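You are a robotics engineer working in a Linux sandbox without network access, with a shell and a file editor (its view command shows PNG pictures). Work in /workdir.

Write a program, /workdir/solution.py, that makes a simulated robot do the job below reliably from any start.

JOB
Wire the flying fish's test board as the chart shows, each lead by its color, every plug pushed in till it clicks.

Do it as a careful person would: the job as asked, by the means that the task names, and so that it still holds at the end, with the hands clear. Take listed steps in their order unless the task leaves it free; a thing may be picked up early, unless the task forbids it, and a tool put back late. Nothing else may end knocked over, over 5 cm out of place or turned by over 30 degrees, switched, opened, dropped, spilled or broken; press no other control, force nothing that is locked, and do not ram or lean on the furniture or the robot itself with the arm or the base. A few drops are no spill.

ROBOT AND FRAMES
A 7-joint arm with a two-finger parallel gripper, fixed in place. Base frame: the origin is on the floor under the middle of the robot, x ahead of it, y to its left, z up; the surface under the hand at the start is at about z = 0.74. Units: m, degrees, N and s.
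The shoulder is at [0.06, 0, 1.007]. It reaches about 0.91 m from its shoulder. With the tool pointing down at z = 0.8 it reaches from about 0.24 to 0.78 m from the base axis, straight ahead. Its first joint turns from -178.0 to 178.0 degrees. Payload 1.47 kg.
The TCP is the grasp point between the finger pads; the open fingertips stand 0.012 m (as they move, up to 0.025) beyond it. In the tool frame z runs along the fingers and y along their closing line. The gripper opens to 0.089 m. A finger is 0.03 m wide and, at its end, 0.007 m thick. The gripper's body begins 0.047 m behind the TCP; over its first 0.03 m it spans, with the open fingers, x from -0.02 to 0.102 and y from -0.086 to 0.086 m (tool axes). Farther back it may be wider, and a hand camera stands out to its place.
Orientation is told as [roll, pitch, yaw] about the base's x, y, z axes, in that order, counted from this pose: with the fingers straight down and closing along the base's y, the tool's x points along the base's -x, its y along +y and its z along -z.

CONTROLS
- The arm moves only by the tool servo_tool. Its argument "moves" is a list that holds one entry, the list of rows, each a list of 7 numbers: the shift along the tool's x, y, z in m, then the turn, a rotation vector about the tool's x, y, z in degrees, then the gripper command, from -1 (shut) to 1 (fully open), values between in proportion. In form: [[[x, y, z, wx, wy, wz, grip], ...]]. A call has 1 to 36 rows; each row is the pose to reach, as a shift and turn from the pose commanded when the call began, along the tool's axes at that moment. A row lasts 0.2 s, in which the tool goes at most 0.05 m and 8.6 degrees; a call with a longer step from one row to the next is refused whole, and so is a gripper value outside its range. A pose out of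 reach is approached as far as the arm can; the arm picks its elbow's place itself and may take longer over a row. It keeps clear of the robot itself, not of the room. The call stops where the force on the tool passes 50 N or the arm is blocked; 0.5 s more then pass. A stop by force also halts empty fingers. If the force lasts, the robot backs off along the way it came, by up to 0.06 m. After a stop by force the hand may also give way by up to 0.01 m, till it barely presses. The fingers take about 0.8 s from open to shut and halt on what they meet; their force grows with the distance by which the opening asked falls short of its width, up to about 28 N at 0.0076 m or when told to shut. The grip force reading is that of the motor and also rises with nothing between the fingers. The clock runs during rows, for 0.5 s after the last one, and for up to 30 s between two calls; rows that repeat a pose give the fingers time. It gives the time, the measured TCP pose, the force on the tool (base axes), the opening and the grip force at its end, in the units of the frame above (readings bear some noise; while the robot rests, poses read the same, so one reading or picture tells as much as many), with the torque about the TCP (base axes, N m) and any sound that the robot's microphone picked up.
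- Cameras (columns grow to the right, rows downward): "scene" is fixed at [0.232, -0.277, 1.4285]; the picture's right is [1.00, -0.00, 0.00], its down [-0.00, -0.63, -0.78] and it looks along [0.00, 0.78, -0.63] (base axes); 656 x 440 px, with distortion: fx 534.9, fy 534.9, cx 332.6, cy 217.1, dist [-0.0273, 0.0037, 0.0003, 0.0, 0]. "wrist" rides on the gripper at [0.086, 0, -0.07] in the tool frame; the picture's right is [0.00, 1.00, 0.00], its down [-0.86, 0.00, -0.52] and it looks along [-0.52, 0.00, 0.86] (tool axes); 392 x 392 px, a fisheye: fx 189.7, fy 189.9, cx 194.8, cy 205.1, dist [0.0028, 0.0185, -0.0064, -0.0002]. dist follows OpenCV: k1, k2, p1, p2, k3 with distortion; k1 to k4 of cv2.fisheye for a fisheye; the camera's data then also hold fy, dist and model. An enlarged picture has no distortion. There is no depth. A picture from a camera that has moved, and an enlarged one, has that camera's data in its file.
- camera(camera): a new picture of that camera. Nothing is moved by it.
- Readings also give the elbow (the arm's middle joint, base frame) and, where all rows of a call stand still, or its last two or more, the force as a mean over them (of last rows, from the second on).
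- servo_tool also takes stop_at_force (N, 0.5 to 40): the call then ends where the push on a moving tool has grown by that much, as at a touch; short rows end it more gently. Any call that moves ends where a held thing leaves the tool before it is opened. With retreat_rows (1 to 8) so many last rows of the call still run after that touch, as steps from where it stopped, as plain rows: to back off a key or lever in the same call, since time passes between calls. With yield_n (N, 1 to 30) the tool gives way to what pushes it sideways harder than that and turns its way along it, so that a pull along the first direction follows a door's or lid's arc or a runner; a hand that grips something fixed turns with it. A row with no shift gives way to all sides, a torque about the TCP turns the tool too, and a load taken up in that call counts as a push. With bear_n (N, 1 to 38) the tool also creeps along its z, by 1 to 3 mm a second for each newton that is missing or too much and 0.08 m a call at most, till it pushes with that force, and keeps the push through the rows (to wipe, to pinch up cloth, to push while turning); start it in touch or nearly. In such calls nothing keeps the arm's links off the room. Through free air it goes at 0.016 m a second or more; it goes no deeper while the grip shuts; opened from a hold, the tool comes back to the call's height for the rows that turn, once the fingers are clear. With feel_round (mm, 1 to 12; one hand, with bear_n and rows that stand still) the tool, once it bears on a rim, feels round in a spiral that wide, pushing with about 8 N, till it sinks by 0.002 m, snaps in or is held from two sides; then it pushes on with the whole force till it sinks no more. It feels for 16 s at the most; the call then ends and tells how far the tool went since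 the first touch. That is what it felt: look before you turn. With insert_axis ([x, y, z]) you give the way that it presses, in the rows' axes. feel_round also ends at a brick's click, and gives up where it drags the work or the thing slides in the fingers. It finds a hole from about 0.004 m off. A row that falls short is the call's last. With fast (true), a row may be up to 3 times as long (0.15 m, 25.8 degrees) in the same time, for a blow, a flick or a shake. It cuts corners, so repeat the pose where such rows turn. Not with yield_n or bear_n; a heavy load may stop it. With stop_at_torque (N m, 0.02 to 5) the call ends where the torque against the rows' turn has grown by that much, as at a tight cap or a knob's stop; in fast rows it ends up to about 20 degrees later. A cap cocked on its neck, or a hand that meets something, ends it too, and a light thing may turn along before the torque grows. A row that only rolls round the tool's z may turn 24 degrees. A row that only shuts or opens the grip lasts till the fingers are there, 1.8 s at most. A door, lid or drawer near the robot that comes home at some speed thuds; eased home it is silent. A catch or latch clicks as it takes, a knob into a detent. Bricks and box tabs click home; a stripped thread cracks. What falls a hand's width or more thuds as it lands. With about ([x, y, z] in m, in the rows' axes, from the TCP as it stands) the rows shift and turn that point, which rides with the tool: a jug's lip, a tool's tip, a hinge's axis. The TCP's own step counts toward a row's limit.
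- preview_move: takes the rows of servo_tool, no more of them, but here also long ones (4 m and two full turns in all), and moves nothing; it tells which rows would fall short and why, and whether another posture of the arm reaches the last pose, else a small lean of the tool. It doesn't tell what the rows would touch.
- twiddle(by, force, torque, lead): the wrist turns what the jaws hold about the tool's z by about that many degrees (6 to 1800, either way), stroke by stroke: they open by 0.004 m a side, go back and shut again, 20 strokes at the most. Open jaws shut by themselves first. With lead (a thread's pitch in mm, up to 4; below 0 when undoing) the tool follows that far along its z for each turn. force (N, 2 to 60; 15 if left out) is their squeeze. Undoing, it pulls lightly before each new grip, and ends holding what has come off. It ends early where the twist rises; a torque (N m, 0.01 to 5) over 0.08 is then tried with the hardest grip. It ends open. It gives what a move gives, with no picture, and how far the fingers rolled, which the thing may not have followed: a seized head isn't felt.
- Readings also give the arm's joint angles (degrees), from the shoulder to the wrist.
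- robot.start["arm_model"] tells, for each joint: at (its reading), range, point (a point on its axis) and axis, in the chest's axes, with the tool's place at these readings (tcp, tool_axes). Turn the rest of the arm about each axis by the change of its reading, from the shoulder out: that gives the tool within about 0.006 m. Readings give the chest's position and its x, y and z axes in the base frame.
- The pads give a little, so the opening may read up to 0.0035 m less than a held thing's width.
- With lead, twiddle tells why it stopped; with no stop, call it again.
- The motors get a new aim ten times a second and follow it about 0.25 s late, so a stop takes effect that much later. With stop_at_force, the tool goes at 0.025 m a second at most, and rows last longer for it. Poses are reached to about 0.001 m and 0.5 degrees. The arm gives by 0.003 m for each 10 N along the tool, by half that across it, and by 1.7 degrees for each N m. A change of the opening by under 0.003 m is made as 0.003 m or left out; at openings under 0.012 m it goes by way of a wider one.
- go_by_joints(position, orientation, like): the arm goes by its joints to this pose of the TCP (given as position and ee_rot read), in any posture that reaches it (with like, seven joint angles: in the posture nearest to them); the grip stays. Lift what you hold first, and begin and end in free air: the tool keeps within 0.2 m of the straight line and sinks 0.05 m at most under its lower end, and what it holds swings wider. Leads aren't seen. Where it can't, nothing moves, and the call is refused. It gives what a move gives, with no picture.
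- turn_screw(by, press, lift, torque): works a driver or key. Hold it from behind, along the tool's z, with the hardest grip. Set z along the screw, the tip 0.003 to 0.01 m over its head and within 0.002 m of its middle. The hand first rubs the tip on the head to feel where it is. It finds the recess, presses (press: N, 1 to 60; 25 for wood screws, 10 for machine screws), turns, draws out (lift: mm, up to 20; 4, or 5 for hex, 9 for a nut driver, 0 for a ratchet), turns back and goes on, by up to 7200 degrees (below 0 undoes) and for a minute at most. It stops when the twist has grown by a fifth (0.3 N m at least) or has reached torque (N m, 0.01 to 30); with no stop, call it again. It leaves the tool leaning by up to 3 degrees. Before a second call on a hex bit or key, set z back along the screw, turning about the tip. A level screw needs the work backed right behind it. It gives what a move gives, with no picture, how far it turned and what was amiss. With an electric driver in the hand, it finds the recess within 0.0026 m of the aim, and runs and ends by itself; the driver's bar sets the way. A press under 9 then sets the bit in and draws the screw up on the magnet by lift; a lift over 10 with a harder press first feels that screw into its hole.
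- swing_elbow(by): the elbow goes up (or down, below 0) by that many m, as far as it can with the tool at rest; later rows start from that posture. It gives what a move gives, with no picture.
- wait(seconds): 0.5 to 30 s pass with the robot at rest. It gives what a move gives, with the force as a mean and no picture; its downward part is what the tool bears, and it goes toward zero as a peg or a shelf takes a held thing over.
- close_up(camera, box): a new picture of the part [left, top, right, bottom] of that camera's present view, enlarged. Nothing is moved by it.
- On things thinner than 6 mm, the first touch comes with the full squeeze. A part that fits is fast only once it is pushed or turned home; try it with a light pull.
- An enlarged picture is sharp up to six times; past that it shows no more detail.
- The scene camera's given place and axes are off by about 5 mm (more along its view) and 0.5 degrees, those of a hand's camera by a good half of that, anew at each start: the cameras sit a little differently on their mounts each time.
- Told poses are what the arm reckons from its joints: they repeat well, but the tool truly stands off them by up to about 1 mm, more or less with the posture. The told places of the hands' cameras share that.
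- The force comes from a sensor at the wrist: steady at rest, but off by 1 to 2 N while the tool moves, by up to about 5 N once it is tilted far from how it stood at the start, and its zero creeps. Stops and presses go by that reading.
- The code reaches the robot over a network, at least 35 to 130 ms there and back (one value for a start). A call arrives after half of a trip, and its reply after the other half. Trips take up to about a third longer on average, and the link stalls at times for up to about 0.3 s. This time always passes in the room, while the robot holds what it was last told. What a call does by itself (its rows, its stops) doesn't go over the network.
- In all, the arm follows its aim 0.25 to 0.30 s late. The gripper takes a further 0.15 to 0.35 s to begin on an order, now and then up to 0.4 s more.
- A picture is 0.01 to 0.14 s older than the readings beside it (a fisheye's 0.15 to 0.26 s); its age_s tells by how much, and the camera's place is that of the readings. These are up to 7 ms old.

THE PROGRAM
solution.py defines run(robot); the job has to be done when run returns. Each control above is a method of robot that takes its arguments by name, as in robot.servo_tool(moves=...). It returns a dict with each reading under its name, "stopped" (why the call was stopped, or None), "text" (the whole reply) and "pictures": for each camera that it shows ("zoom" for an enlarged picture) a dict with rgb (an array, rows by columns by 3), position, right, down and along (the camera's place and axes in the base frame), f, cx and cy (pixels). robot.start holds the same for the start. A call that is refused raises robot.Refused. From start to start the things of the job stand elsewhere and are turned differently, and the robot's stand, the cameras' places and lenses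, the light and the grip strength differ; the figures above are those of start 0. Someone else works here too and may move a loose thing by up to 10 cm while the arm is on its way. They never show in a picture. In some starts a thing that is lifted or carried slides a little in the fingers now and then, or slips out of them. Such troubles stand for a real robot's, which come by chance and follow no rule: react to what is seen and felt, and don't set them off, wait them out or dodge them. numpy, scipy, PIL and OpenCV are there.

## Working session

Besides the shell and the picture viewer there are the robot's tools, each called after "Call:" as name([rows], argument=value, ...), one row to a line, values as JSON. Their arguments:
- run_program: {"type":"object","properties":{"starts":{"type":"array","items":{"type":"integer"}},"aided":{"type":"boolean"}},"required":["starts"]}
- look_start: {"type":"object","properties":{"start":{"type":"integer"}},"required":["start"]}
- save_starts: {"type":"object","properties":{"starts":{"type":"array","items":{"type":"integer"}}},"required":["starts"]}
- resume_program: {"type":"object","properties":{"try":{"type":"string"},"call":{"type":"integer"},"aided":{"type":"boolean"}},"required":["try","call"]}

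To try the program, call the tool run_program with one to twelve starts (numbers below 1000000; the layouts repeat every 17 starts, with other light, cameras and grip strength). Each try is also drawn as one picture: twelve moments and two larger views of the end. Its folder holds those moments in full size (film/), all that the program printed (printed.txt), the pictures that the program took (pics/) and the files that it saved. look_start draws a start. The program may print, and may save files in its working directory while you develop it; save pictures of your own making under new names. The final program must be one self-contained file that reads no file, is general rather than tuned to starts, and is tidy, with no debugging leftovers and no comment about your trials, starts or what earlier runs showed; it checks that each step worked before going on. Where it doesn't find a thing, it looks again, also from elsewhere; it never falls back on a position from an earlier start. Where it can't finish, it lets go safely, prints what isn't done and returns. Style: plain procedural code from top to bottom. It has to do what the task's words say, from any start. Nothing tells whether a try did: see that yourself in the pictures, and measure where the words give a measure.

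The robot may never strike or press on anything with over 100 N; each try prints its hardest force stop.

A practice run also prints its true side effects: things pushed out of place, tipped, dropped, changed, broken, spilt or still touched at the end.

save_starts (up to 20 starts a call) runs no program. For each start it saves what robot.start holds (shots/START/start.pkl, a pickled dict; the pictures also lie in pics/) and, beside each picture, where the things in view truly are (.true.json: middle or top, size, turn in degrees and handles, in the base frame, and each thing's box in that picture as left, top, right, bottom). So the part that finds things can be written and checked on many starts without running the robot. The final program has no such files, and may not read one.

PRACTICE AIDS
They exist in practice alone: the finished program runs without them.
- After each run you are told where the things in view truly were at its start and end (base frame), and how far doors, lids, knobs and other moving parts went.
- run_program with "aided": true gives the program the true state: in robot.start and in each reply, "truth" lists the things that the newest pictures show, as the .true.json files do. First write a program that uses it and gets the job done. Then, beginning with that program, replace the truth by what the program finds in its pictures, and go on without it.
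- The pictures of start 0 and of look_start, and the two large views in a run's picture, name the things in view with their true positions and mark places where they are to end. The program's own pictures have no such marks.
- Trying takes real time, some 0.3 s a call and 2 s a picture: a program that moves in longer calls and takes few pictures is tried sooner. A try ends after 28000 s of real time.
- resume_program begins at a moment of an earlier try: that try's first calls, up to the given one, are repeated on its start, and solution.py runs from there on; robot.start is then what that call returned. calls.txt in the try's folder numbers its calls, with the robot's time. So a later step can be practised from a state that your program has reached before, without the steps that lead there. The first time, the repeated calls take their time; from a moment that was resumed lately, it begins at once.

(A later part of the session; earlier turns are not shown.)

```bash
cd /workdir && cat src/f_look.py src/g_pick.py
```

```text
TRAVEL_HEIGHT = 0.115       # of the TCP over the table: the fingertips then clear everything on the board
# Where the camera stands to look over the table (s, d, h): as a rule, and when a plug is missing.
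STATIONS = [(s, -0.09, 0.3) for s in (-0.16, 0.09, 0.34)]
WIDER_STATIONS = [(s, -0.17, 0.33) for s in (-0.35, -0.2, 0.0, 0.22, 0.44)]
TABLE_SPANS = (-0.52, 0.6), (-0.31, -0.002)


def close_look(robot, state, points):
    """An enlarged, calibrated and painted wrist picture that shows these points."""
    now, mount = state["now"], state["mount"]
    axes = tool_axes(now)
    view = dict(mount, position=now["position"] + axes @ mount["position"],
                **{name: axes @ mount[name] for name in ("right", "down", "along")})
    view = corrected(view, state["error"])
    pixels = np.clip(project(view, points), 2, np.array(mount["rgb"].shape[1::-1]) - 2)
    box = [int(v) for v in (*pixels.min(0), *np.ceil(pixels.max(0)))]
    pic = corrected(robot.close_up(camera="wrist", box=box)["pictures"]["zoom"], state["error"])
    return paint(pic, state, (np.mean(points, 0) - pic["position"]) @ pic["along"])


def travel(robot, state, target, yaw):
    """Goes to the target with an empty hand, rising clear of the board first.

    The fingers stay apart, so that they can't pinch a cable that has ridden up with them."""
    height = max(target[2], state["board"]["origin"][2] + TRAVEL_HEIGHT)
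    here = np.array(state["now"]["position"])
    if here[2] < height - 0.02:
        move(robot, state, np.append(here[:2], height), wrist_yaw(state["now"]))
    state["opening"] = 0.035
    return move(robot, state, np.append(target[:2], height), yaw)


def locate_board(robot, state):
    """Finds the board roughly, measures the table's height, then calibrates on the sockets. Tells if that worked."""
    if "error" in state: return True  #D
    table = state["board"]["origin"][2]
    raise_elbow(robot, state)
    for attempt in range(5):
        if attempt:
            place = SHOULDER + 0.42 * heading(bearing(robot.start["position"]) + (0, 0, 45, -45, -90)[attempt]) + 0.12 * UP
            move(robot, state, place, bearing(place) - (25 if attempt > 1 else 90))
        pics = [robot.camera(camera=name)["pictures"][name] for name in ("scene", "wrist")[:1 + (attempt > 0)]]
        board, likeness = max((find_board(pic, table) for pic in pics), key=lambda found: found[1])
        if likeness < (0.6 if attempt == 0 else 0.5):
            continue
        place = board_point(board, 0.075, -0.16, 0.4)
        move(robot, state, camera_over(place, bearing(place) - 25), bearing(place) - 25)
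        pic = robot.camera(camera="wrist")["pictures"]["wrist"]
        state["board"], likeness = find_board(pic, table, board)
        log("board", state["board"], likeness)  #D
        if likeness < 0.6:
            continue
        front = plane(board_point(state["board"], -0.2, -0.22, 0.0), 0.005 * heading(board["angle"]),
                      0.005 * heading(board["angle"] + 90), 110, 40)
        state["table tint"] = np.nanmedian(tints(sample(pic, front))[1], (0, 1))
        feel_table(robot, state, pic)
        if calibrate(robot, state):
            return True
    return False


def feel_table(robot, state, pic):
    """Measures the table's height with a light touch at the barest of some spots in front of the board."""
    board = state["board"]

    def unevenness(spot):
        patch = sample(pic, plane(spot - [0.03, 0.03, 0], 0.002 * heading(0), 0.002 * heading(90), 31, 31))
        return np.nan_to_num(np.ptp(np.log(patch + 4), axis=(0, 1)).max(), nan=9.0)

    spots = [board_point(board, s, d, 0.0) for s in np.arange(-0.2, 0.36, 0.03) for d in (-0.09, -0.12, -0.15, -0.18)]
    spot = min(spots, key=unevenness)
    yaw, state["opening"] = bearing(spot) - 25, 0.0
    move(robot, state, spot + (TIP + 0.03) * UP, yaw)
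    reply = move(robot, state, spot + (TIP - 0.03) * UP, yaw, speed=0.015, stop_at_force=2.0)
    if reply["stopped"]:
        board["origin"][2] = reply["position"][2] - TIP
    log("table", board["origin"][2])  #D


def calibrate(robot, state):
    """Views the sockets from three sides, and fits the board's pose and the wrist camera's mounting to that."""
    board, pics = state["board"], []
    views = ([(s, -0.12, bearing(board_point(board, s, -0.04, 0.0)) - 25) for s in (-0.14, 0.06, 0.27)]
             + [(s, -0.11, board["angle"]) for s in (0.22, 0.02, -0.2)]
             + [(s, -0.11, board["angle"] - 180) for s in (-0.1, 0.12, 0.34)])
    for s, d, yaw in views:
        place = board_point(board, s, d, 0.185)
        yaw = yaw_in_range(yaw, place)
        travel(robot, state, camera_over(place, yaw), yaw)
        pics.append(robot.camera(camera="wrist")["pictures"]["wrist"])
    state["board"], state["error"], sightings = fit_board(pics, board)
    log("calibrated", state["board"], state["error"], len(sightings), len(set(sightings)))  #D
    return len(sightings) >= 18 and len(set(sightings)) >= 8


def socket_point(state, name, depth=0.0):
    return board_point(state["board"], SOCKETS[name], depth, SOCKET_HEIGHT)


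def table_view(board, pics):
    """The table from straight above, a millimetre a pixel, pieced together from the nearest of these pictures."""
    grid = table_grid(board, *TABLE_SPANS)
    colours = np.array([sample(pic, grid) for pic in pics])
    distances = np.array([np.linalg.norm(grid - pic["position"], axis=-1) for pic in pics])
    nearest = (distances + np.isnan(colours[..., 0])).argmin(0)
    rgb = np.choose(nearest[..., None], colours)
    bright = tints(rgb)[0]
    steps = np.median(np.nan_to_num(np.abs(bright[4:124] - bright[:120]))[:, 270:920], axis=1)
    off_table = np.isnan(bright)
    off_table[:steps.argmax() + 6] |= steps.max() > 0.06
    maps = {colour: np.where(off_table, 0, np.choose(nearest, [sample(pic, grid, pic["maps"][colour]) for pic in pics]))
            for colour in pics[0]["maps"]}
    return {"position": grid[0, 0] + 100 * UP, "right": heading(board["angle"]), "down": heading(board["angle"] + 90),
            "along": -UP, "f": 1e5, "cx": 0.0, "cy": 0.0, "per metre": 1000.0, "rgb": np.nan_to_num(rgb), "maps": maps,
            "grid": grid, "off table": off_table}


def other_leads(view, colour):
    return np.max([values for other, values in view["maps"].items() if other != colour], axis=0)


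def check_sockets(state, pics, sharp):
    """Moves the seated plugs to a map of their own in each picture; sharp pictures unlist those that aren't home.

    Gives the plugs that seem to hang in a socket without having clicked."""
    inward, hanging = heading(state["board"]["angle"] + 90), []
    for pic in pics:
        pic["maps"]["seated"] = np.zeros_like(pic["maps"]["black"])
    for colour, *sockets in CHART:
        for name in sockets:
            pic = min(pics, key=lambda pic: np.linalg.norm(pic["position"] - socket_point(state, name)))
            guess = {"colour": colour, "nose": socket_point(state, name, -0.003), "axis": inward, "socket": name}
            body = sample(pic, guess["nose"] - np.linspace(0.006, 0.02, 8)[:, None] * inward, pic["maps"][colour]).mean()
            if np.isnan(body) or name not in state["seated"] and body < 0.45:
                continue
            plug = fit_plug([pic], guess, np.array([0.006, 0.002, 0.001, 3.0, 3.0]))
            depth = board_coords(state["board"], plug["nose"])[1]
            log("   socket", name, name in state["seated"], depth, plug["edges"], plug["filled"]) if name not in state["seated"] or depth < -0.003 or plug["filled"] < 0.45 else None  #D
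            if name in state["seated"] and (plug["filled"] > 0.3 and depth > -0.0045 or not sharp):
                for each in pics:
                    covered = plug_pixels(each, plug, 0.0015)
                    each["maps"][colour][covered], each["maps"]["seated"][covered] = 0, 1
            else:
                state["seated"].discard(name)
                if plug["filled"] > 0.45 and plug["edges"] > 0.2 and name not in state["vacant"]:
                    hanging.append(dict(plug, score=1.2))
    return hanging


def survey(robot, state, stations):
    """Looks down on the table from these stations. Gives the plugs that are still to be pushed in."""
    board, pics = state["board"], []
    yaw, here = board["angle"] - 90, board_coords(board, state["now"]["position"])[0]
    for s, d, h in stations[::1 if here < stations[len(stations) // 2][0] else -1]:
        place = board_point(board, s, d, h)
        travel(robot, state, camera_over(place, yaw), yaw_in_range(yaw, place))
        spread = board_point(board, [s - 0.14, s + 0.14, s, s], [-0.14, -0.14, 0.005, -0.28], 0.0)
        pics.append(close_look(robot, state, spread))
    dump("survey", pics, {})  #D
    loose = check_sockets(state, pics, stations is STATIONS)
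    view = state["view"] = table_view(board, pics)
    for colour, sockets in LEADS.items():
        hanging = [plug for plug in loose if plug["colour"] == colour]
        wanted = len(sockets - state["seated"]) - len(hanging)
        found = find_plugs(view, board, colour, view["grid"]) if wanted else []
        log("   found", colour, [p["score"] for p in found]) if wanted and (len(found) != wanted or found[-1]["score"] < 1.2) else None  #D
        found = [plug for plug in found if plug["score"] > (0.95 if stations is STATIONS else 0.85)
                 and all(np.linalg.norm((plug["nose"] - other["nose"])[:2]) > 0.02 for other in hanging)
                 and sum(np.linalg.norm(plug["nose"] - spot) < 0.012 for spot in state["unconfirmed"]) < 2]
        loose += [fit_plug([view], plug, np.array([0.003, 0.003, 0.0, 8.0, 0.0])) for plug in found[:wanted]]
    return loose


NOSE_IN_HAND = np.array([0.021, 0.0, TIP - PLUG_RADIUS])
# One side of the nearly shut hand, from the fingertip up: how far it stands out beyond the pad, its z, its half width.
FINGER_OUTLINE = np.array([(0.0, TIP, 0.015), (0.0075, TIP, 0.015), (0.0075, 0.0175, 0.015), (0.014, 0.0175, 0.015),
                           (0.014, -0.012, 0.015), (0.018, -0.018, 0.01), (0.029, -0.029, 0.007), (0.052, -0.038, 0.007)])


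def hand_points(opening):
    """Points on the underside of the hand and its camera, in the tool frame."""
    steps = np.arange(0, len(FINGER_OUTLINE) - 0.99, 0.2)
    out, z, half = (np.interp(steps, np.arange(len(FINGER_OUTLINE)), column) for column in FINGER_OUTLINE.T)
    fingers = [np.stack([x * half, side * (opening / 2 + out), z], 1) for x in (-1, -0.33, 0.33, 1) for side in (-1, 1)]
    return np.vstack(fingers + [box_corners((-0.02, 0.02), (-0.05, 0.0, 0.05), (-0.045,)),
                                box_corners((0.075, 0.102), (-0.017, 0.0, 0.017), (-0.058,))])


def clearance(state, points):
    """The least distance from these points to the board and to what is plugged into it."""
    blocks = [(*BASE_SPAN, BASE_FRONT, 0.07, BASE_HEIGHT + 0.001)]
    blocks += [(left, right, 0.0, MODULE_DEPTH, MODULE_HEIGHT) for left, right, _, _ in MODULES]
    blocks += [(left, right, 0.036, MODULE_DEPTH, MODULE_HEIGHT + 0.016) for left, right, _, _ in MODULES[1:]]
    blocks += [(SOCKETS[name] - 0.006, SOCKETS[name] + 0.006, -0.04, 0.0, SOCKET_HEIGHT + 0.006) for name in state["seated"]]
    left, right, front, back, top = np.array(blocks).T[:, :, None]
    s, d, h = board_coords(state["board"], points)
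    gaps = np.array([np.maximum(left - s, s - right), np.maximum(front - d, d - back), h - top])
    return (np.linalg.norm(np.maximum(gaps, 0), axis=0) + np.minimum(gaps.max(0), 0)).min()


def clutter_map(pic, plug, along, side):
    """Where other cables lie round the plug: a millimetre a cell, the nose at row 30 and column 75."""
    corner = plug["nose"] - 0.075 * along - 0.03 * side - 0.002 * UP
    grid, clutter = plane(corner, 0.001 * along, 0.001 * side, 120, 61), np.zeros((61, 120))
    for colour, values in pic["maps"].items():
        if colour == "black":
            values = values * ((values > 0.97) | ~plug_pixels(pic, plug, 0.007))
        if colour in (plug["colour"], "black"):
            values = values * ~plug_pixels(pic, plug, 0.002)
        flat = np.nan_to_num(sample(pic, grid, values))
        if colour == plug["colour"]:
            flat[24:37, :40] = 0
        clutter = np.maximum(clutter, flat)
    return clutter


def plan_grip(state, pic, plug):
    """The least risky way to set the fingers down round a plug without landing on a cable or touching the board.

    They may land ahead of their place or behind it and slide there, which pushes crossing cables away."""
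    facing = np.degrees(np.arctan2(plug["axis"][1], plug["axis"][0]))
    along, side, table = heading(facing), heading(facing + 90), state["board"]["origin"][2]
    clutter = clutter_map(pic, plug, along, side) * ("socket" not in plug)
    yaw = yaw_in_range(facing - 180, plug["nose"], 8.0)
    askew = 0.03 * np.radians(abs(wrap(yaw - facing + 180)))
    tip = np.degrees(np.arcsin(plug["axis"][2]))
    options, rows = [], np.arange(61) - 30
    for left in (8.5, 11.0, 14.0):
        for right in (8.5, 11.0, 14.0):
            under = (rows > left - 2) & (rows < left + 9) | (rows < 2 - right) & (rows > -right - 9)
            between = (rows <= left - 2) & (rows >= 2 - right)
            for ahead in (0, 6, 12, 18, 24, 30, 36, -8, -16, -24, -32) if abs(tip) < 10 else (0,):
                columns = slice(37 + ahead, 72 + ahead)
                risk = clutter[under, columns].sum() + 0.7 * clutter[between, columns].sum()
                risk += (0.3 * ahead + 4) * (ahead > 0) + (10 - 0.4 * ahead) * (ahead < 0)
                risk += 0.8 * (abs(left - 11) + abs(right - 11)) + 0.1 * clutter[between, 37:72].sum() * (ahead != 0)
                options += [(risk + abs(roll), risk, left / 1000 + askew, right / 1000 + askew, ahead / 1000, roll)
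                            for roll in (0, -5, 5, -10, 10)]
    for _, risk, left, right, ahead, roll in sorted(options):
        lean = (roll, tip if abs(tip) > 4 and not ahead else 0.0, 0.0)
        axes = upright(yaw, lean)
        hand = hand_points(left + right) @ axes.T
        lowest, place = table - hand[:, 2].min(), plug["nose"] - axes @ NOSE_IN_HAND
        flat = ahead != 0 or place[2] < lowest + 0.002
        place[2] = lowest if flat else place[2] - 0.0005
        landing = place + ahead * along + (left - right) / 2 * side
        if min(clearance(state, where + hand) for where in (place, landing)) > 0.0015:
            return {"risk": risk, "yaw": yaw, "lean": lean, "opening": left + right, "place": place, "landing": landing,
                    "overshoot": 0.02 * along * (ahead < 0), "flat": flat}
    return None


def inspect_plug(robot, state, plug):
    """Finds the plug afresh in two close views and fits its pose. Gives it and the view from above, or None."""
    board, pics = state["board"], []
    facing = np.degrees(np.arctan2(plug["axis"][1], plug["axis"][0]))
    yaw, along, side = yaw_in_range(facing - 180, plug["nose"]), heading(facing), heading(facing + 90)
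    side *= 1 if side @ heading(board["angle"] + 90) < 0 else -1
    middle = plug["nose"] - 0.013 * along
    for aside in (0.07, 0.0):
        travel(robot, state, camera_over(middle + 0.018 * along + aside * side + 0.18 * UP, yaw), yaw)
        pics.append(close_look(robot, state, middle + 0.05 * np.array([along, -along, side, -side])))
    s, d, _ = board_coords(board, middle)
    fits = [fit_plug(pics, plug, np.array([0.006, 0.002, 0.002, 5.0, 8.0]))] if "socket" in plug else []
    for seen in find_plugs(pics[1], board, plug["colour"], table_grid(board, (s - 0.07, s + 0.07), (d - 0.07, d + 0.07))):
        if np.linalg.norm((seen["nose"] - 0.013 * seen["axis"] - middle)[:2]) < 0.02:
            for nose, axis in ((seen["nose"], seen["axis"]), (seen["nose"] - 0.026 * seen["axis"], -seen["axis"])):
                guess = dict(seen, nose=nose + 0.007 * UP, axis=axis)
                fits.append(fit_plug(pics, guess, np.array([0.004, 0.004, 0.01, 10.0, 35.0])))
    fitted = max(fits, key=lambda fit: fit["edges"], default=None)
    dump("inspect", pics, fitted or plug)  #D
    log("   fit", plug["colour"], board_coords(board, fitted["nose"]), fitted["axis"], "score", fitted["score"], "filled", fitted["filled"], [f["edges"] for f in fits], truth_error(state, fitted)) if fitted else log("   not seen")  #D
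    sure = fitted is not None and fitted["filled"] > 0.4 and fitted["edges"] > 0.2
    if "socket" in plug and not (sure and "socket" in fitted):
        state["vacant"].add(plug["socket"])
    return (fitted, pics[1]) if sure else None


def lower_fingers(robot, state, plan):
    """Takes the parted fingers down to their landing, gently at the end. Gives how far above it they stopped."""
    yaw, lean, landing = plan["yaw"], plan["lean"], plan["landing"]
    outward = -upright(yaw, lean)[:, 2]
    state["opening"] = plan["opening"]
    move(robot, state, landing + 0.075 * outward, yaw, lean)
    move(robot, state, landing + (0.045 if state["seated"] else 0.022) * outward, yaw, lean)
    if not move(robot, state, landing + 0.008 * outward, yaw, lean, speed=0.025, stop_at_force=4.0)["stopped"]:
        move(robot, state, landing - 0.004 * plan["flat"] * outward, yaw, lean, speed=0.012, stop_at_force=2.0)
    log("   down", state["now"]["position"] - landing, bool(state["now"]["stopped"]), state["now"]["ft_force"], state["now"]["grip_width"] - plan["opening"])  #D
    return state["now"]["position"][2] - landing[2]


def grip_plug(robot, state, plan):
    """Sets the fingers down as planned and shuts them. Tells whether they hold just a plug."""
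    yaw, lean, place = plan["yaw"], plan["lean"], plan["place"].copy()
    if lower_fingers(robot, state, plan) > 0.003:
        return False
    if np.linalg.norm(plan["landing"] - place) > 0.004:
        place[2] = state["now"]["position"][2] + 0.0007
        move(robot, state, np.append(state["now"]["position"][:2], place[2]), yaw, lean)
        for goal in [place + plan["overshoot"]] * int(plan["overshoot"].any()) + [place]:
            move(robot, state, goal, yaw, lean, speed=0.025, stop_at_force=6.0)
        log("   slid", state["now"]["position"] - place, bool(state["now"]["stopped"]), state["now"]["ft_force"])  #D
    width = set_opening(robot, state, 0.0)["grip_width"]
    log("   width", width, state["now"]["ft_force"])  #D
    return 0.0105 < width < 0.0135


def let_go(robot, state):
    """Opens a little and draws the fingers straight out; where a cable holds them back, it opens wider."""
    now = state["now"]
    axes, yaw = tool_axes(now), wrist_yaw(now)
    lean = Rotation.from_matrix(upright(yaw).T @ axes).as_rotvec(degrees=True)
    least = state["opening"] or max(0.02, now["grip_width"] + 0.006)
    for wider in (0.0, 0.01, 0.025):
        set_opening(robot, state, min(least + wider, FULL_OPENING))
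        if haul(robot, state, now["position"] - 0.055 * axes[:, 2], yaw, lean):
            return
```

```bash
cd /workdir && cat src/h_plug.py src/i_drag.py
```

```text
CARRY_HEIGHT = 0.075        # of the TCP over the table
STIFFNESS = 2500.0          # N/m, a little more than the arm shows at the fingertips
# Where the pin is aimed, one try after another: along the board and up from the socket's middle.
AIMS = [(0.0, 0.0), (0.0, 0.0), (0.0, 0.0025), (0.0, -0.0025), (0.0025, 0.0), (-0.0025, 0.0)]


def holding(state):
    return 0.009 < state["now"]["grip_width"] < 0.015


def carry(robot, state, target, yaw, lean=(0.0, 0.0, 0.0)):
    """Moves the held plug. Tells whether it arrived, still held."""
    return haul(robot, state, target, yaw, lean) and holding(state)


def lift_clear(robot, state):
    """Takes the held plug out from under the sockets, then up to the carrying height."""
    board, yaw = state["board"], wrist_yaw(state["now"])
    s, d, h = board_coords(board, state["now"]["position"])
    if d > -0.07 and not carry(robot, state, board_point(board, s, -0.075, h + 0.014), yaw):
        return False
    return carry(robot, state, board_point(board, s, min(d, -0.075), CARRY_HEIGHT), yaw)


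def plug_in_hand(robot, state, colour):
    """The held plug's nose and axis in the tool frame, from a close view; None if no such plug shows.

    One view tells distance poorly, so the depth at which the plug was gripped counts too, as long as it agrees."""
    axes, tcp = tool_axes(state["now"]), np.array(state["now"]["position"])
    pic = close_look(robot, state, tcp + box_corners((-0.02, 0.048), (-0.016, 0.016), (0.02,)) @ axes.T)
    left, right = (box_corners((-0.016, 0.016), (side * 0.0075, side * 0.03), (-0.03, TIP + 0.002)) for side in (-1, 1))
    pic["fingers"] = outline(pic, tcp + left @ axes.T) | outline(pic, tcp + right @ axes.T)
    guess = {"colour": colour, "nose": tcp + axes @ (NOSE_IN_HAND + [0.003, 0.0, 0.0]), "axis": axes[:, 0]}
    plug = fit_plug([pic], guess, np.array([0.015, 0.004, 0.012, 2.0, 35.0]))
    nose, axis = axes.T @ (plug["nose"] - tcp), axes.T @ plug["axis"]
    ray, gap = nose - CAMERA_PLACE, state["grip depth"] - (nose[2] - 0.016 * axis[2])
    if abs(gap) < 0.003:
        nose += 0.7 * gap * ray / ray[2]
    dump("hand", [pic], plug)  #D
    log("   in hand", nose * 1000, "tip", np.degrees(-np.arcsin(axis[2])), "filled", plug["filled"], "edges", plug["edges"], "gap", gap * 1000, truth_error(state, plug))  #D
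    return (nose, axis) if plug["filled"] > 0.5 and plug["edges"] > 0.25 else None


def press(robot, state, zero, advance, aim=None):
    """One step along the sockets' axis, giving way to any sideways force (or, while free, closing in on the aim).

    Gives the force with which the hand then pushes inward, and the sideways force."""
    inward = heading(state["board"]["angle"] + 90)
    force = state["now"]["ft_force"] - zero
    free = aim is not None and np.linalg.norm(force) < 1.2
    shift = 0.7 * (aim - state["now"]["position"]) if free else force / STIFFNESS
    shift += (advance - shift @ inward) * inward
    force = servo(robot, state, [[*(shift @ tool_axes(state["now"])), 0.0, 0.0, 0.0]])["ft_force"] - zero
    log("      step", advance * 1000, np.array(board_coords(state["board"], state["now"]["position"])) * 1000, force @ np.c_[heading(state["board"]["angle"]), inward, UP], state["now"].get("heard"))  #D
    return -force @ inward, np.linalg.norm(force - (force @ inward) * inward)


def push_home(robot, state, zero, home):
    """Pushes the held plug in, step by step, till it clicks; then takes the load off. Tells whether it clicked."""
    inward, sideways = heading(state["board"]["angle"] + 90), 0.0
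    for _ in range(36):
        push, sideways = press(robot, state, zero, 0.002 if sideways < 4 else 0.0007, home)
        depth = (state["now"]["position"] - home) @ inward
        if "snap" in state["now"]["text"] and depth > -0.005:
            for _ in range(5):
                if max(abs(push), sideways) > 2:
                    push, sideways = press(robot, state, zero, -push / STIFFNESS)
            return True
        if push > np.interp(depth, (-0.0075, -0.003), (14, 41)) or depth > 0.008 or not holding(state):
            return False
    return False


def pull_out(robot, state, zero, home):
    """Draws the held plug straight back till its pin is clear of the socket. Tells whether it is."""
    inward = heading(state["board"]["angle"] + 90)
    for _ in range(25):
        push, _ = press(robot, state, zero, -0.003)
        if (state["now"]["position"] - home) @ inward < -PIN_LENGTH - 0.003 or push < -38:
            break
    for _ in range(5):
        if abs(push) > 3:
            push, _ = press(robot, state, zero, -push / STIFFNESS)
    return holding(state) and (state["now"]["position"] - home) @ inward < -PIN_LENGTH - 0.001


def seat_plug(robot, state, colour, name):
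    """Takes the held plug before its socket, sees how it lies in the fingers and pushes it home. Tells if it clicked."""
    board, socket = state["board"], socket_point(state, name)
    along, inward = heading(board["angle"]), heading(board["angle"] + 90)
    yaw = yaw_in_range(board["angle"] - 90, socket)
    for across, up in AIMS:
        if not carry(robot, state, board_point(board, SOCKETS[name], -0.075, CARRY_HEIGHT), yaw):
            return False
        raise_elbow(robot, state)
        held = plug_in_hand(robot, state, colour)
        if held is None or held[0][0] > 0.032:
            return False
        nose, tip = held[0] * [1, 0, 1], np.degrees(np.arcsin(held[1][2]))
        lean = (0.0, tip if abs(tip) > 2 else 0.0, 0.0)
        axes = upright(yaw, lean)
        expected = socket - axes @ nose
        home = expected + np.mean(state["socket errors"][-3:] or [np.zeros(3)], axis=0) + across * along + up * UP
        if abs(tip) > 20 or clearance(state, home + hand_points(2 * PLUG_RADIUS) @ axes.T) < 0.002:
            return False
        for back, high in ((0.02, 0.006), (PIN_LENGTH + 0.004, 0.0)):
            if not carry(robot, state, home - back * inward + high * UP, yaw, lean):
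                return False
        zero = np.array(state["now"]["ft_force"])
        if push_home(robot, state, zero, home):
            error = state["now"]["position"] - expected
            log("   CLICK", name, error @ np.c_[along, inward, UP] * 1000)  #D
            state["socket errors"].append(np.clip(error, -0.002, 0.002))
            return True
        log("   no click", name)  #D
        if not pull_out(robot, state, zero, home):
            return False
    return False


def crowding(state, colour):
    """How much of the table round each pixel of its view is taken by other leads, or isn't known to be there (0 to 1)."""
    view = state["view"]
    return cv2.GaussianBlur(np.maximum(other_leads(view, colour), view["off table"]).astype(np.float32), (0, 0), 18)


def put_down(robot, state, colour):
    """Lays the held plug on a bare spot of the table nearby, and lets go."""
    board, view, yaw = state["board"], state["view"], wrist_yaw(state["now"])
    here = board_coords(board, state["now"]["position"])
    s, d, _ = board_coords(board, view["grid"])
    cost = crowding(state, colour) + 0.3 * np.hypot(s - here[0], d - here[1]) + 10 * (np.abs(d + 0.15) > 0.05)
    spot = view["grid"].reshape(-1, 3)[cost.argmin()]
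    log("   put down at", board_coords(board, spot))  #D
    stuck = here[1] > -0.04 and here[2] > SOCKET_HEIGHT
    if holding(state) and not stuck:
        carry(robot, state, board_point(board, here[0], min(here[1], -0.075), here[2]), yaw)
        carry(robot, state, np.append(spot[:2], board["origin"][2] + max(here[2], 0.045)), yaw)
    if holding(state) and not stuck:
        low = np.append(state["now"]["position"][:2], board["origin"][2] + TIP + 0.001)
        move(robot, state, low, yaw, speed=0.02, stop_at_force=3.0)
    let_go(robot, state)


CABLE_LENGTH = 0.33         # from one plug's tail to the other's
TRACE_STEP = 0.004


def trace_cable(view, colour, start, angles, spread):
    """Follows a lead's cable over the table's view, under other leads too, from near the start at one of these angles.

    Gives the points of the likeliest smooth course, as far as it shows."""
    own, others = cv2.GaussianBlur(view["maps"][colour], (0, 0), 1.0), cv2.dilate(other_leads(view, colour), None)
    gain = np.maximum(2.4 * np.minimum(own, 0.8) - 1, 0.9 * others - 1)
    turns = np.array([0, -6, 6, -14, 14, -25, 25, -42, 42])
    aside, angles = (v.ravel() for v in np.meshgrid(np.linspace(-spread, spread, 13), np.radians(angles)))
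    courses = (start[0] + 1j * start[1] + 1j * aside * np.exp(1j * angles))[:, None]
    scores, best = np.zeros(len(courses)), (0.0, courses[0])
    for _ in range(round(CABLE_LENGTH / TRACE_STEP)):
        angles = angles[:, None] + np.radians(turns)
        ends = courses[:, -1:] + TRACE_STEP * np.exp(1j * angles)
        gains = sample(view, np.stack([ends.real, ends.imag, np.full(ends.shape, view["grid"][0, 0, 2])], -1), gain)
        again = (np.abs(courses[:, None, :-2] - ends[..., None]) < 0.004).any(-1)
        scores = (scores[:, None] + np.minimum(np.nan_to_num(gains, nan=-1.0), 1 - 1.2 * again) - (turns / 36) ** 2).ravel()
        order = np.argsort(-scores)
        cells = np.round(ends.ravel() / 0.002) + 1e4 * np.round(angles.ravel() / 0.2)
        kept = order[np.sort(np.unique(cells[order], return_index=True)[1])[:250]]
        courses = np.column_stack([courses[kept // len(turns)], ends.ravel()[kept]])
        angles, scores = angles.ravel()[kept], scores[kept]
        if scores[0] > best[0]:
            best = scores[0], courses[0]
        if scores[0] < best[0] - 9:
            break
    return np.column_stack([best[1].real, best[1].imag, np.full(len(best[1]), view["grid"][0, 0, 2])])


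def plan_pinch(state, colour, course):
    """Where to pinch a cable: on a bare stretch early in its course, past leads that cross it there. None if nowhere."""
    view, options = state["view"], []
    others = other_leads(view, colour)
    everything = np.maximum(others, view["maps"][colour])
    under = np.nan_to_num(sample(view, course, others)) > 0.4
    for i in range(4, len(course) - 4):
        along = (course[i + 3] - course[i - 3]) / np.linalg.norm(course[i + 3] - course[i - 3])
        side, middle = np.cross(UP, along), course[i - 3:i + 4].mean(0)
        patch = plane(middle - 0.017 * along - 0.02 * side, 0.001 * along, 0.001 * side, 35, 41)
        lying, foreign = (np.nan_to_num(sample(view, patch, values), nan=1.0).mean(1) for values in (everything, others))
        cost = np.interp(i * TRACE_STEP, (0.0, 0.035, 0.14, 0.33), (0.2, 0.0, 0.6, 4.5)) + 0.3 * under[i:18].any()
        cost += 20 * np.nan_to_num(sample(view, patch, view["off table"]), nan=1.0).mean()
        cost += 0.6 * sum(np.linalg.norm(spot[:2] - middle[:2]) < 0.015 for spot in state["pinched"])
        for half in (9, 6):
            rows = np.abs(np.arange(41) - 20)
            blocked = 12 * lying[(rows > half - 3) & (rows < half + 10)].mean() + 4 * foreign[rows < half].mean()
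            options.append((cost + blocked + 0.1 * (9 - half), i, half, middle, along))
    for cost, i, half, middle, along in sorted(options, key=lambda option: option[0]):
        landing = np.append(middle[:2], state["board"]["origin"][2] + TIP)
        yaw = bearing(landing) - 270 + (np.degrees(np.arctan2(along[1], along[0])) - bearing(landing) + 90) % 180
        if cost < 5 and clearance(state, landing + hand_points(0.002 * half) @ upright(yaw).T) > 0.002:
            return {"yaw": yaw, "lean": (0.0, 0.0, 0.0), "opening": 0.002 * half, "landing": landing, "flat": True,
                    "length": i * TRACE_STEP, "along": along, "cost": cost}
    return None


def drag_goal(state, colour, end, plan, length):
    """Where to take the pinched cable so that the plug, trailing this length behind it, comes to lie in the open."""
    board, view = state["board"], state["view"]
    goals, crowded = view["grid"][::10, ::10], crowding(state, colour)
    back, way = (end - goals) * [1, 1, 0], (goals - plan["landing"]) * [1, 1, 0]
    far, run = np.linalg.norm(back, axis=-1) + 1e-6, np.linalg.norm(way, axis=-1) + 1e-6
    rests = goals + back * ((0.9 * length + 0.02) / far)[..., None]
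    cost = 8 * np.nan_to_num(sample(view, rests, crowded), nan=1.0) + 2 * crowded[::10, ::10]
    cost += 2 * run + 30 * np.maximum(0, length + 0.07 - far) - 0.25 * (way @ plan["along"]) / run
    cost += 30 * np.maximum(0, np.abs(board_coords(board, rests)[1] + 0.15) - 0.055)
    s, d, _ = board_coords(board, goals)
    cost += 10 * ((np.abs(d + 0.155) > 0.08) | (np.abs(s - 0.08) > 0.42))
    for name in LEADS[colour] & state["seated"]:
        span = np.linalg.norm(goals - socket_point(state, name, -0.04), axis=-1)
        cost += 60 * np.maximum(0, span - 0.8 * (CABLE_LENGTH - length))
    return goals.reshape(-1, 3)[cost.argmin()]


def drag_lead(robot, state, colour, course, unseen=0.0):
    """Pinches a cable and draws the plug at the start of its course (or so much farther on) out into the open.

    Tells whether there was a place to pinch."""
    plan = plan_pinch(state, colour, course)
    if plan is None:
        log("   no pinch", len(course))  #D
        return False
    goal, landing = drag_goal(state, colour, course[0], plan, plan["length"] + unseen), plan["landing"]
    log("   drag", colour, board_coords(state["board"], landing)[:2], "to", board_coords(state["board"], goal)[:2], {k: plan[k] for k in ("opening", "length", "cost")}, len(course))  #D
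    state["pinched"].append(landing)
    travel(robot, state, landing, plan["yaw"])
    if lower_fingers(robot, state, plan) < 0.005 and set_opening(robot, state, 0.0)["grip_width"] < 0.006:
        log("   pinched", state["now"]["grip_width"])  #D
        goal, onward = np.append(goal[:2], landing[2]), goal - course[0]
        turn = np.degrees(np.arctan2(np.cross(plan["along"], onward)[2], plan["along"] @ onward))
        yaw = np.clip(plan["yaw"] + np.clip(turn, -70, 70), bearing(goal) - 345, bearing(goal) - 15)
        for part, high in ((0.0, 0.012), (0.5, 0.035), (1.0, 0.02)):
            if not haul(robot, state, landing + part * (goal - landing) + high * UP, plan["yaw"] + part * (yaw - plan["yaw"])):
                break
        low = np.append(state["now"]["position"][:2], landing[2] + 0.004)
        move(robot, state, low, wrist_yaw(state["now"]), speed=0.025, stop_at_force=3.0)
    let_go(robot, state)
    return True
```

```bash
cd /workdir && cat src/j_run.py src/z_debug.py; cat tmp/lg.sh
```

```text
CLEAN = 12.0        # a plug whose grip is riskier than this is dragged clear first


def burial(board, plugs, name):
    """How badly a plug in this socket would bar the way to these loose plugs."""
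    s, d, _ = board_coords(board, np.array([plug["nose"] - 0.016 * plug["axis"] for plug in plugs]).reshape(-1, 3))
    return (np.interp(np.abs(s - SOCKETS[name]), (0.04, 0.07), (1, 0)) * np.interp(d, (-0.11, -0.06), (0, 1))).sum()


def choose(state, loose):
    """The plug to take next, and its socket.

    Uncovered plugs go first, then begun leads and plugs near the board; none is seated over a loose one if that can wait."""
    board, options = state["board"], []
    for plug in loose:
        plan = plan_grip(state, state["view"], plug)
        plug["risk"] = min(plan["risk"], 35.0) if plan else 35.0
    for colour, *sockets in CHART:
        free = [name for name in sockets if name not in state["seated"]]
        plugs = [plug for plug in loose if plug["colour"] == colour]
        foreign = [plug for plug in loose if plug["colour"] != colour]
        for plug in plugs:
            s, d, _ = board_coords(board, plug["nose"] - 0.016 * plug["axis"])
            cost = plug["risk"] - 100 * d - 25 * (len(free) == 1) + 8 * len(state["attempts"][colour])
            cost += 30 * sum(burial(board, foreign, name) for name in free)
            name = min(free, key=lambda name: abs(SOCKETS[name] - s))
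            for other in [other for other in plugs if other is not plug and "socket" not in plug]:
                on_left = np.cross(plug["axis"] + other["axis"], plug["nose"] - other["nose"])[2] > 0
                name = free[0 if on_left else 1]
                cost += 0.4 * other["risk"] + 1000 * ("socket" in other)
                cost += 50 * max(burial(board, [other], name), np.interp(board_coords(board, other["nose"])[1], (-0.07, -0.03), (0, 1)))
                cost += 150 * max(0.0, np.linalg.norm(other["nose"] - socket_point(state, name)) - 0.25)
            log("   option", colour, name, (s, d), "score", plug["score"], "risk", plug["risk"], "cost", cost)  #D
            options.append((cost, len(options), plug, name))
    return min(options)[2:]


def wire_plug(robot, state, plug, plan, name):
    """Takes one plug to its socket. Tells whether it clicked in; the hand ends empty either way."""
    colour, table = plug["colour"], state["board"]["origin"][2]
    zero = np.array(state["now"]["ft_force"])
    if not grip_plug(robot, state, plan):
        let_go(robot, state)
        return False
    height = (plug["nose"] - 0.016 * plug["axis"])[2]
    state["grip depth"] = state["now"]["position"][2] - (height if height > table + 0.0085 else table + PLUG_RADIUS)
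    if "socket" in plug:
        home = state["now"]["position"] + socket_point(state, plug["socket"]) - plug["nose"]
        pull_out(robot, state, zero, home)
    if lift_clear(robot, state) and seat_plug(robot, state, colour, name):
        let_go(robot, state)
        return True
    put_down(robot, state, colour)
    return False


def work_on(robot, state, plug, name):
    """Looks closely at a plug, then wires it or drags it clear; where one way keeps failing, it takes the other."""
    attempts = state["attempts"][plug["colour"]]
    state["pull"] = min(6.0 + 3 * attempts.count("grip"), 15.0)
    found = inspect_plug(robot, state, plug)
    if found is None:
        state["unconfirmed"].append(plug["nose"])
        return
    plug, plan = found[0], plan_grip(state, found[1], found[0])
    log("   plan", plan and dict({k: v for k, v in plan.items() if k in ("risk", "yaw", "lean", "opening", "flat")}, off=plug_frame(plug["axis"]) @ (plan["landing"] - plan["place"])))  #D
    bearable = CLEAN + 25 * (attempts.count("drag") // 2)
    if plan and ("socket" in plug or plan["risk"] <= bearable and attempts[-2:] != ["grip", "grip"]):
        attempts.append("grip")
        if wire_plug(robot, state, plug, plan, name):
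            state["seated"].add(name)
            state["vacant"].clear()
            attempts.clear()
        else: log("   FAILED"); state["failed"].append(plug["nose"])  #D
    else:
        attempts.append("drag")
        backward = np.degrees(np.arctan2(-plug["axis"][1], -plug["axis"][0]))
        course = trace_cable(state["view"], plug["colour"], plug["nose"] - 0.03 * plug["axis"], [backward], 0.003)
        drag_lead(robot, state, plug["colour"], course)


def uncover_plug(robot, state):
    """Follows a lead whose plug doesn't show as far as it goes, and draws that end out. Tells whether it could."""
    board, view = state["board"], state["view"]
    for colour in sorted(LEADS, key=lambda colour: len(state["attempts"][colour])):
        seated = list(LEADS[colour] & state["seated"])
        if len(seated) == 1:
            course = trace_cable(view, colour, socket_point(state, seated[0], -0.04), [board["angle"] - 90], 0.014)
            unseen = CABLE_LENGTH - TRACE_STEP * len(course)
        elif not seated:
            thickest = view["grid"].reshape(-1, 3)[cv2.blur(view["maps"][colour], (9, 9)).argmax()]
            course, unseen = trace_cable(view, colour, thickest, np.arange(0, 360, 20), 0.003), 0.03
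        if len(seated) < 2 and drag_lead(robot, state, colour, course[::-1], np.clip(unseen, 0.0, 0.1)):
            state["attempts"][colour].append("drag")
            state["unconfirmed"].clear()
            return True
    return False


def wire_board(robot, state):
    """Looks the table over and wires one plug after another, till all sit or nothing more can be done."""
    for _ in range(50):
        checkpoint(state)  #D
        loose = survey(robot, state, STATIONS)
        if len(state["seated"]) == len(SOCKETS):
            return
        loose = loose or survey(robot, state, WIDER_STATIONS)
        if loose:
            plug, name = choose(state, loose)
            log("TAKE", plug["colour"], name, plug["risk"])  #D
            work_on(robot, state, plug, name)
        elif not uncover_plug(robot, state):
            return


def run(robot):
    start = robot.start
    start = start if "wrist" in start.get("pictures", {}) else robot.camera(camera="wrist")  #D
    axes, camera = tool_axes(start), start["pictures"]["wrist"]
    mount = dict(camera, position=axes.T @ (camera["position"] - start["position"]),
                 **{name: axes.T @ camera[name] for name in ("right", "down", "along")})
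    state = {"now": start, "opening": 0.0, "pull": 6.0, "mount": mount, "board": {"origin": 0.74 * UP},
             "seated": set(), "vacant": set(), "unconfirmed": [], "pinched": [], "socket errors": [],
             "attempts": {colour: [] for colour in LEADS}}
    begin(robot, state)  #D
    try:
        if locate_board(robot, state):
            wire_board(robot, state)
    except robot.Refused as refusal:
        print("A call was refused:", refusal)
        let_go(robot, state)
    missing = [name for name in SOCKETS if name not in state["seated"]]
    print("Not done: no plug in " + ", ".join(missing) + "." if missing else "All ten plugs are in.")
    finish(state)  #D


import pickle, os
DBG = {"n": 0, "calls": 0, "f": None}
def fmt(v):
    if isinstance(v, dict): return "{" + ", ".join(k + ":" + fmt(x) for k, x in v.items()) + "}"
    if isinstance(v, (list, tuple, np.ndarray)): return "[" + " ".join(fmt(x) for x in v) + "]"
    if isinstance(v, (float, np.floating)): return ("%.4f" if abs(v) < 0.7 else "%.3f" if abs(v) < 2 else "%.1f") % v
    return str(v)
def log(*a):
    DBG["f"].write("%5.0f c%-4d" % (DBG["state"]["now"]["time"], DBG["calls"]) + " ".join(fmt(x) for x in a) + "\n"); DBG["f"].flush()
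def slim(pic): return {k: v for k, v in pic.items() if k != "maps"}
def dump(tag, pics, plug):
    DBG["n"] += 1
    st = DBG["state"]
    pickle.dump({"pics": [slim(p) for p in pics], "plug": {k: v for k, v in plug.items() if k != "pic"}, "time": st["now"]["time"],
                 "state": {k: st[k] for k in ("board", "table tint", "seated", "error")}, "now": {k: v for k, v in st["now"].items() if k != "pictures"}},
                open("d%03d_%s.pkl" % (DBG["n"], tag), "wb"))
def truth_error(state, plug):
    T = [t for t in DBG.get("truth", []) if t["name"] == plug["colour"] + " plug"]
    if not T: return ""
    m = plug["nose"] - 0.014 * plug["axis"]; t = min(T, key=lambda t: np.linalg.norm(t["centre"] - m))
    return "err " + fmt(plug_frame(plug["axis"]) @ (m - t["centre"])) + " tilt %s" % t["tilt"]
def begin(robot, state):
    DBG["f"] = open("log.txt", "w"); DBG["state"] = state; state["failed"] = []
    for name in ("servo_tool", "camera", "close_up", "wait", "preview_move", "go_by_joints", "swing_elbow"):
        def wrapped(*a, _f=getattr(robot, name), **k):
            r = _f(*a, **k); DBG["calls"] += 1
            if r.get("truth"): DBG["truth"] = r["truth"]
            if r.get("heard") and r["heard"] != "snap": log("   HEARD", r["heard"])
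            if r.get("stopped") and "as much as was asked" not in r["stopped"]: log("   STOPPED", r["stopped"])
            return r
        setattr(robot, name, wrapped)
    if RESUME:
        saved = pickle.loads(RESUME); state.update(saved); DBG["calls"] = saved["calls"] + 1
def checkpoint(state):
    pickle.dump(dict({k: v for k, v in state.items() if k not in ("now", "view", "mount")}, calls=DBG["calls"]), open("cp%d.pkl" % DBG["calls"], "wb"))
    log("checkpoint")
def finish(state):
    checkpoint(state); print("failed attempts", len(state["failed"]), "drags", len(state["pinched"]))
#!/bin/bash
grep -v -e option -e ' step ' -e checkpoint -e ' found ' -e ' width 0.012' runs/$1/log.txt | sed 's/stopped in row \([0-9]*\): the force on the tool changed by as much as was asked; the commanded pose now lies on the row.s line, as far along as the tool got/TOUCH\1/; s/score [0-9.]* //; s/filled 1.000 //; s/0\.0000/0/g; s/000\b//g; s/ tilt 90//' | grep -v 'down \[-\?0\(.000[0-9]\)\? -\?0\(.000[0-9]\)\? -\?0\(.000[0-9]\)\?\]' | cut -c7- | sed 's/  */ /g' | cut -c1-${2:-170}
```

```bash
cd /workdir && ls runs | tail -20; tmp/lg.sh 017_start6 220 | grep -n -B14 -A14 'c367'; ls runs/017_start6 | head -80; grep -n -A3 -E '^ *36[3-9]' runs/017_start6/calls.txt | cut -c1-260 | head -40
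```

```text
012_start1
013_start1
014_start11
014_start2
014_start4
015_start4
016_start0
016_start1
016_start11
016_start3
016_start4
016_start5
017_start0
017_start1
017_start10
017_start11
017_start6
017_start7
017_start8
017_start9
46-c275 swung [65.9 26.9 32.9 105.3 -18.4 53.0 -14.3] [-0.0183 -0.0020 0.0049]
47-c277 swung [74.2 24.6 22.8 105.9 -11.7 51.7 -42.9] [-0.0251 -0.0032 0.0060]
48-c282 pinched 0.0028
49-c295 TAKE blue TAIL 0
50-c299 fit blue [0.0676 -0.2054 0.0065] [0.741 -0.6707 -0.0213] [0.5342 0.2951] err [-0.0019 -0.0004 -0]
51-c299 plan {risk:0, yaw:-222.1, lean:[0 0 0], opening:0.0220, flat:True, off:[0 0 0]}
52-c303 down [0.0002 -0.0003 0.0011] True [0.4 0.3 0.2] -0.0004
53-c308 in hand [21.9 -0.771 19.9] tip 0.2661 edges 0.5860 gap 0.5500 err [-0.0007 0.0011 -0.0007]
54-c326 CLICK TAIL [1.282 -0.4449 -0.0607]
55-c335 TAKE blue RECEIVER 2 0
56-c339 fit blue [0.0168 -0.1126 0.0030] [0.6913 0.721 -0.0505] filled 0.830 [0.3601 0.2160] err [-0.0014 0.0003 -0.0032]
57-c339 plan {risk:0, yaw:-133.8, lean:[0 0 0], opening:0.0220, flat:True, off:[0 0 0]}
58-c347 in hand [21.3 -0.782 19.6] tip 0.6523 filled 0.777 edges 0.4491 gap 0.1206 err [-0.0006 0.0008 -0.0001]
59-c364 CLICK RECEIVER 2 [1.498 -0.4898 0.1183]
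60:c367 STOPPED stopped in row 5: the force on the tool passed its limit at 52 N (the readings are from after the stop); the commanded pose is now the measured one
61-c373 TAKE red BATTERY 0
62-c375 swung [75.0 27.1 25.3 102.4 -14.1 53.5 149.4] [-0.0211 -0.0039 0.0060]
63-c378 fit red [-0.0985 -0.1411 0.0039] [0.733 -0.6796 -0.0251] [0.5158 0.2861] err [-0.0025 0.0004 -0.0026]
64-c378 plan {risk:0, yaw:-222.8, lean:[0 0 0], opening:0.0220, flat:True, off:[0 0 0]}
65-c386 swung [82.1 50.5 10.5 68.3 -8.9 61.9 48.1] [-0.0419 0.0001 0.0142]
66-c387 in hand [23.3 -0.0362 19.4] tip 0.5145 edges 0.6166 gap 0.766 err [-0.0004 0.0008 -0.0006]
67-c407 CLICK BATTERY [1.787 0.0980 0.2734]
68-c410 SHORT [-0.0006 -0.0009 -0.0611] 0 [83.6 65.4 9.2 25.5 -8.5 89.2 42.3]
69-c411 SHORT [-0.0007 -0.0036 -0.0520] 0 [83.9 66.3 8.8 22.3 -8.2 91.6 42.0]
70-c412 SHORT [-0.0009 -0.0040 -0.0484] 0 [84.3 68.0 8.4 18.6 -8.0 93.4 41.8]
71-c418 TAKE red SWITCH IN 8.5
72-c422 fit red [-0.1573 -0.2085 0.0061] [0.6335 -0.772 -0.0482] [0.5794 0.3194] err [-0.0025 -0.0011 -0.0012] tilt 88
73-c422 plan {risk:0, yaw:-230.6, lean:[0 0 0], opening:0.0220, flat:True, off:[0 0 0]}
74-c430 swung [68.1 41.1 20.4 86.7 -16.3 55.0 48.1] [-0.0169 0.0022 0.0061]
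calls.txt
cp105.pkl
cp145.pkl
cp182.pkl
cp221.pkl
cp26.pkl
cp262.pkl
cp288.pkl
cp328.pkl
cp366.pkl
cp409.pkl
cp451.pkl
cp458.pkl
cp66.pkl
d001_survey.pkl
d002_inspect.pkl
d003_hand.pkl
d004_survey.pkl
d005_inspect.pkl
d006_hand.pkl
d007_survey.pkl
d008_inspect.pkl
d009_hand.pkl
d010_survey.pkl
d011_inspect.pkl
d012_hand.pkl
d013_survey.pkl
d014_inspect.pkl
d015_hand.pkl
d016_survey.pkl
d017_inspect.pkl
d018_hand.pkl
d019_survey.pkl
d020_inspect.pkl
d021_survey.pkl
d022_inspect.pkl
d023_hand.pkl
d024_survey.pkl
d025_inspect.pkl
d026_hand.pkl
d027_survey.pkl
d028_inspect.pkl
d029_hand.pkl
d030_survey.pkl
d031_inspect.pkl
d032_hand.pkl
d033_survey.pkl
film
film.png
log.txt
pics
printed.txt
solution.py
363:363 541.6 s servo_tool
364:364 542.4 s servo_tool
365:365 543.7 s servo_tool
366:366 546.7 s servo_tool
367:367 549.4 s servo_tool
368:368 551.6 s servo_tool
369:369 551.8 s close_up
370-370 554.0 s servo_tool
371-371 554.1 s close_up
372-372 556.4 s servo_tool
```

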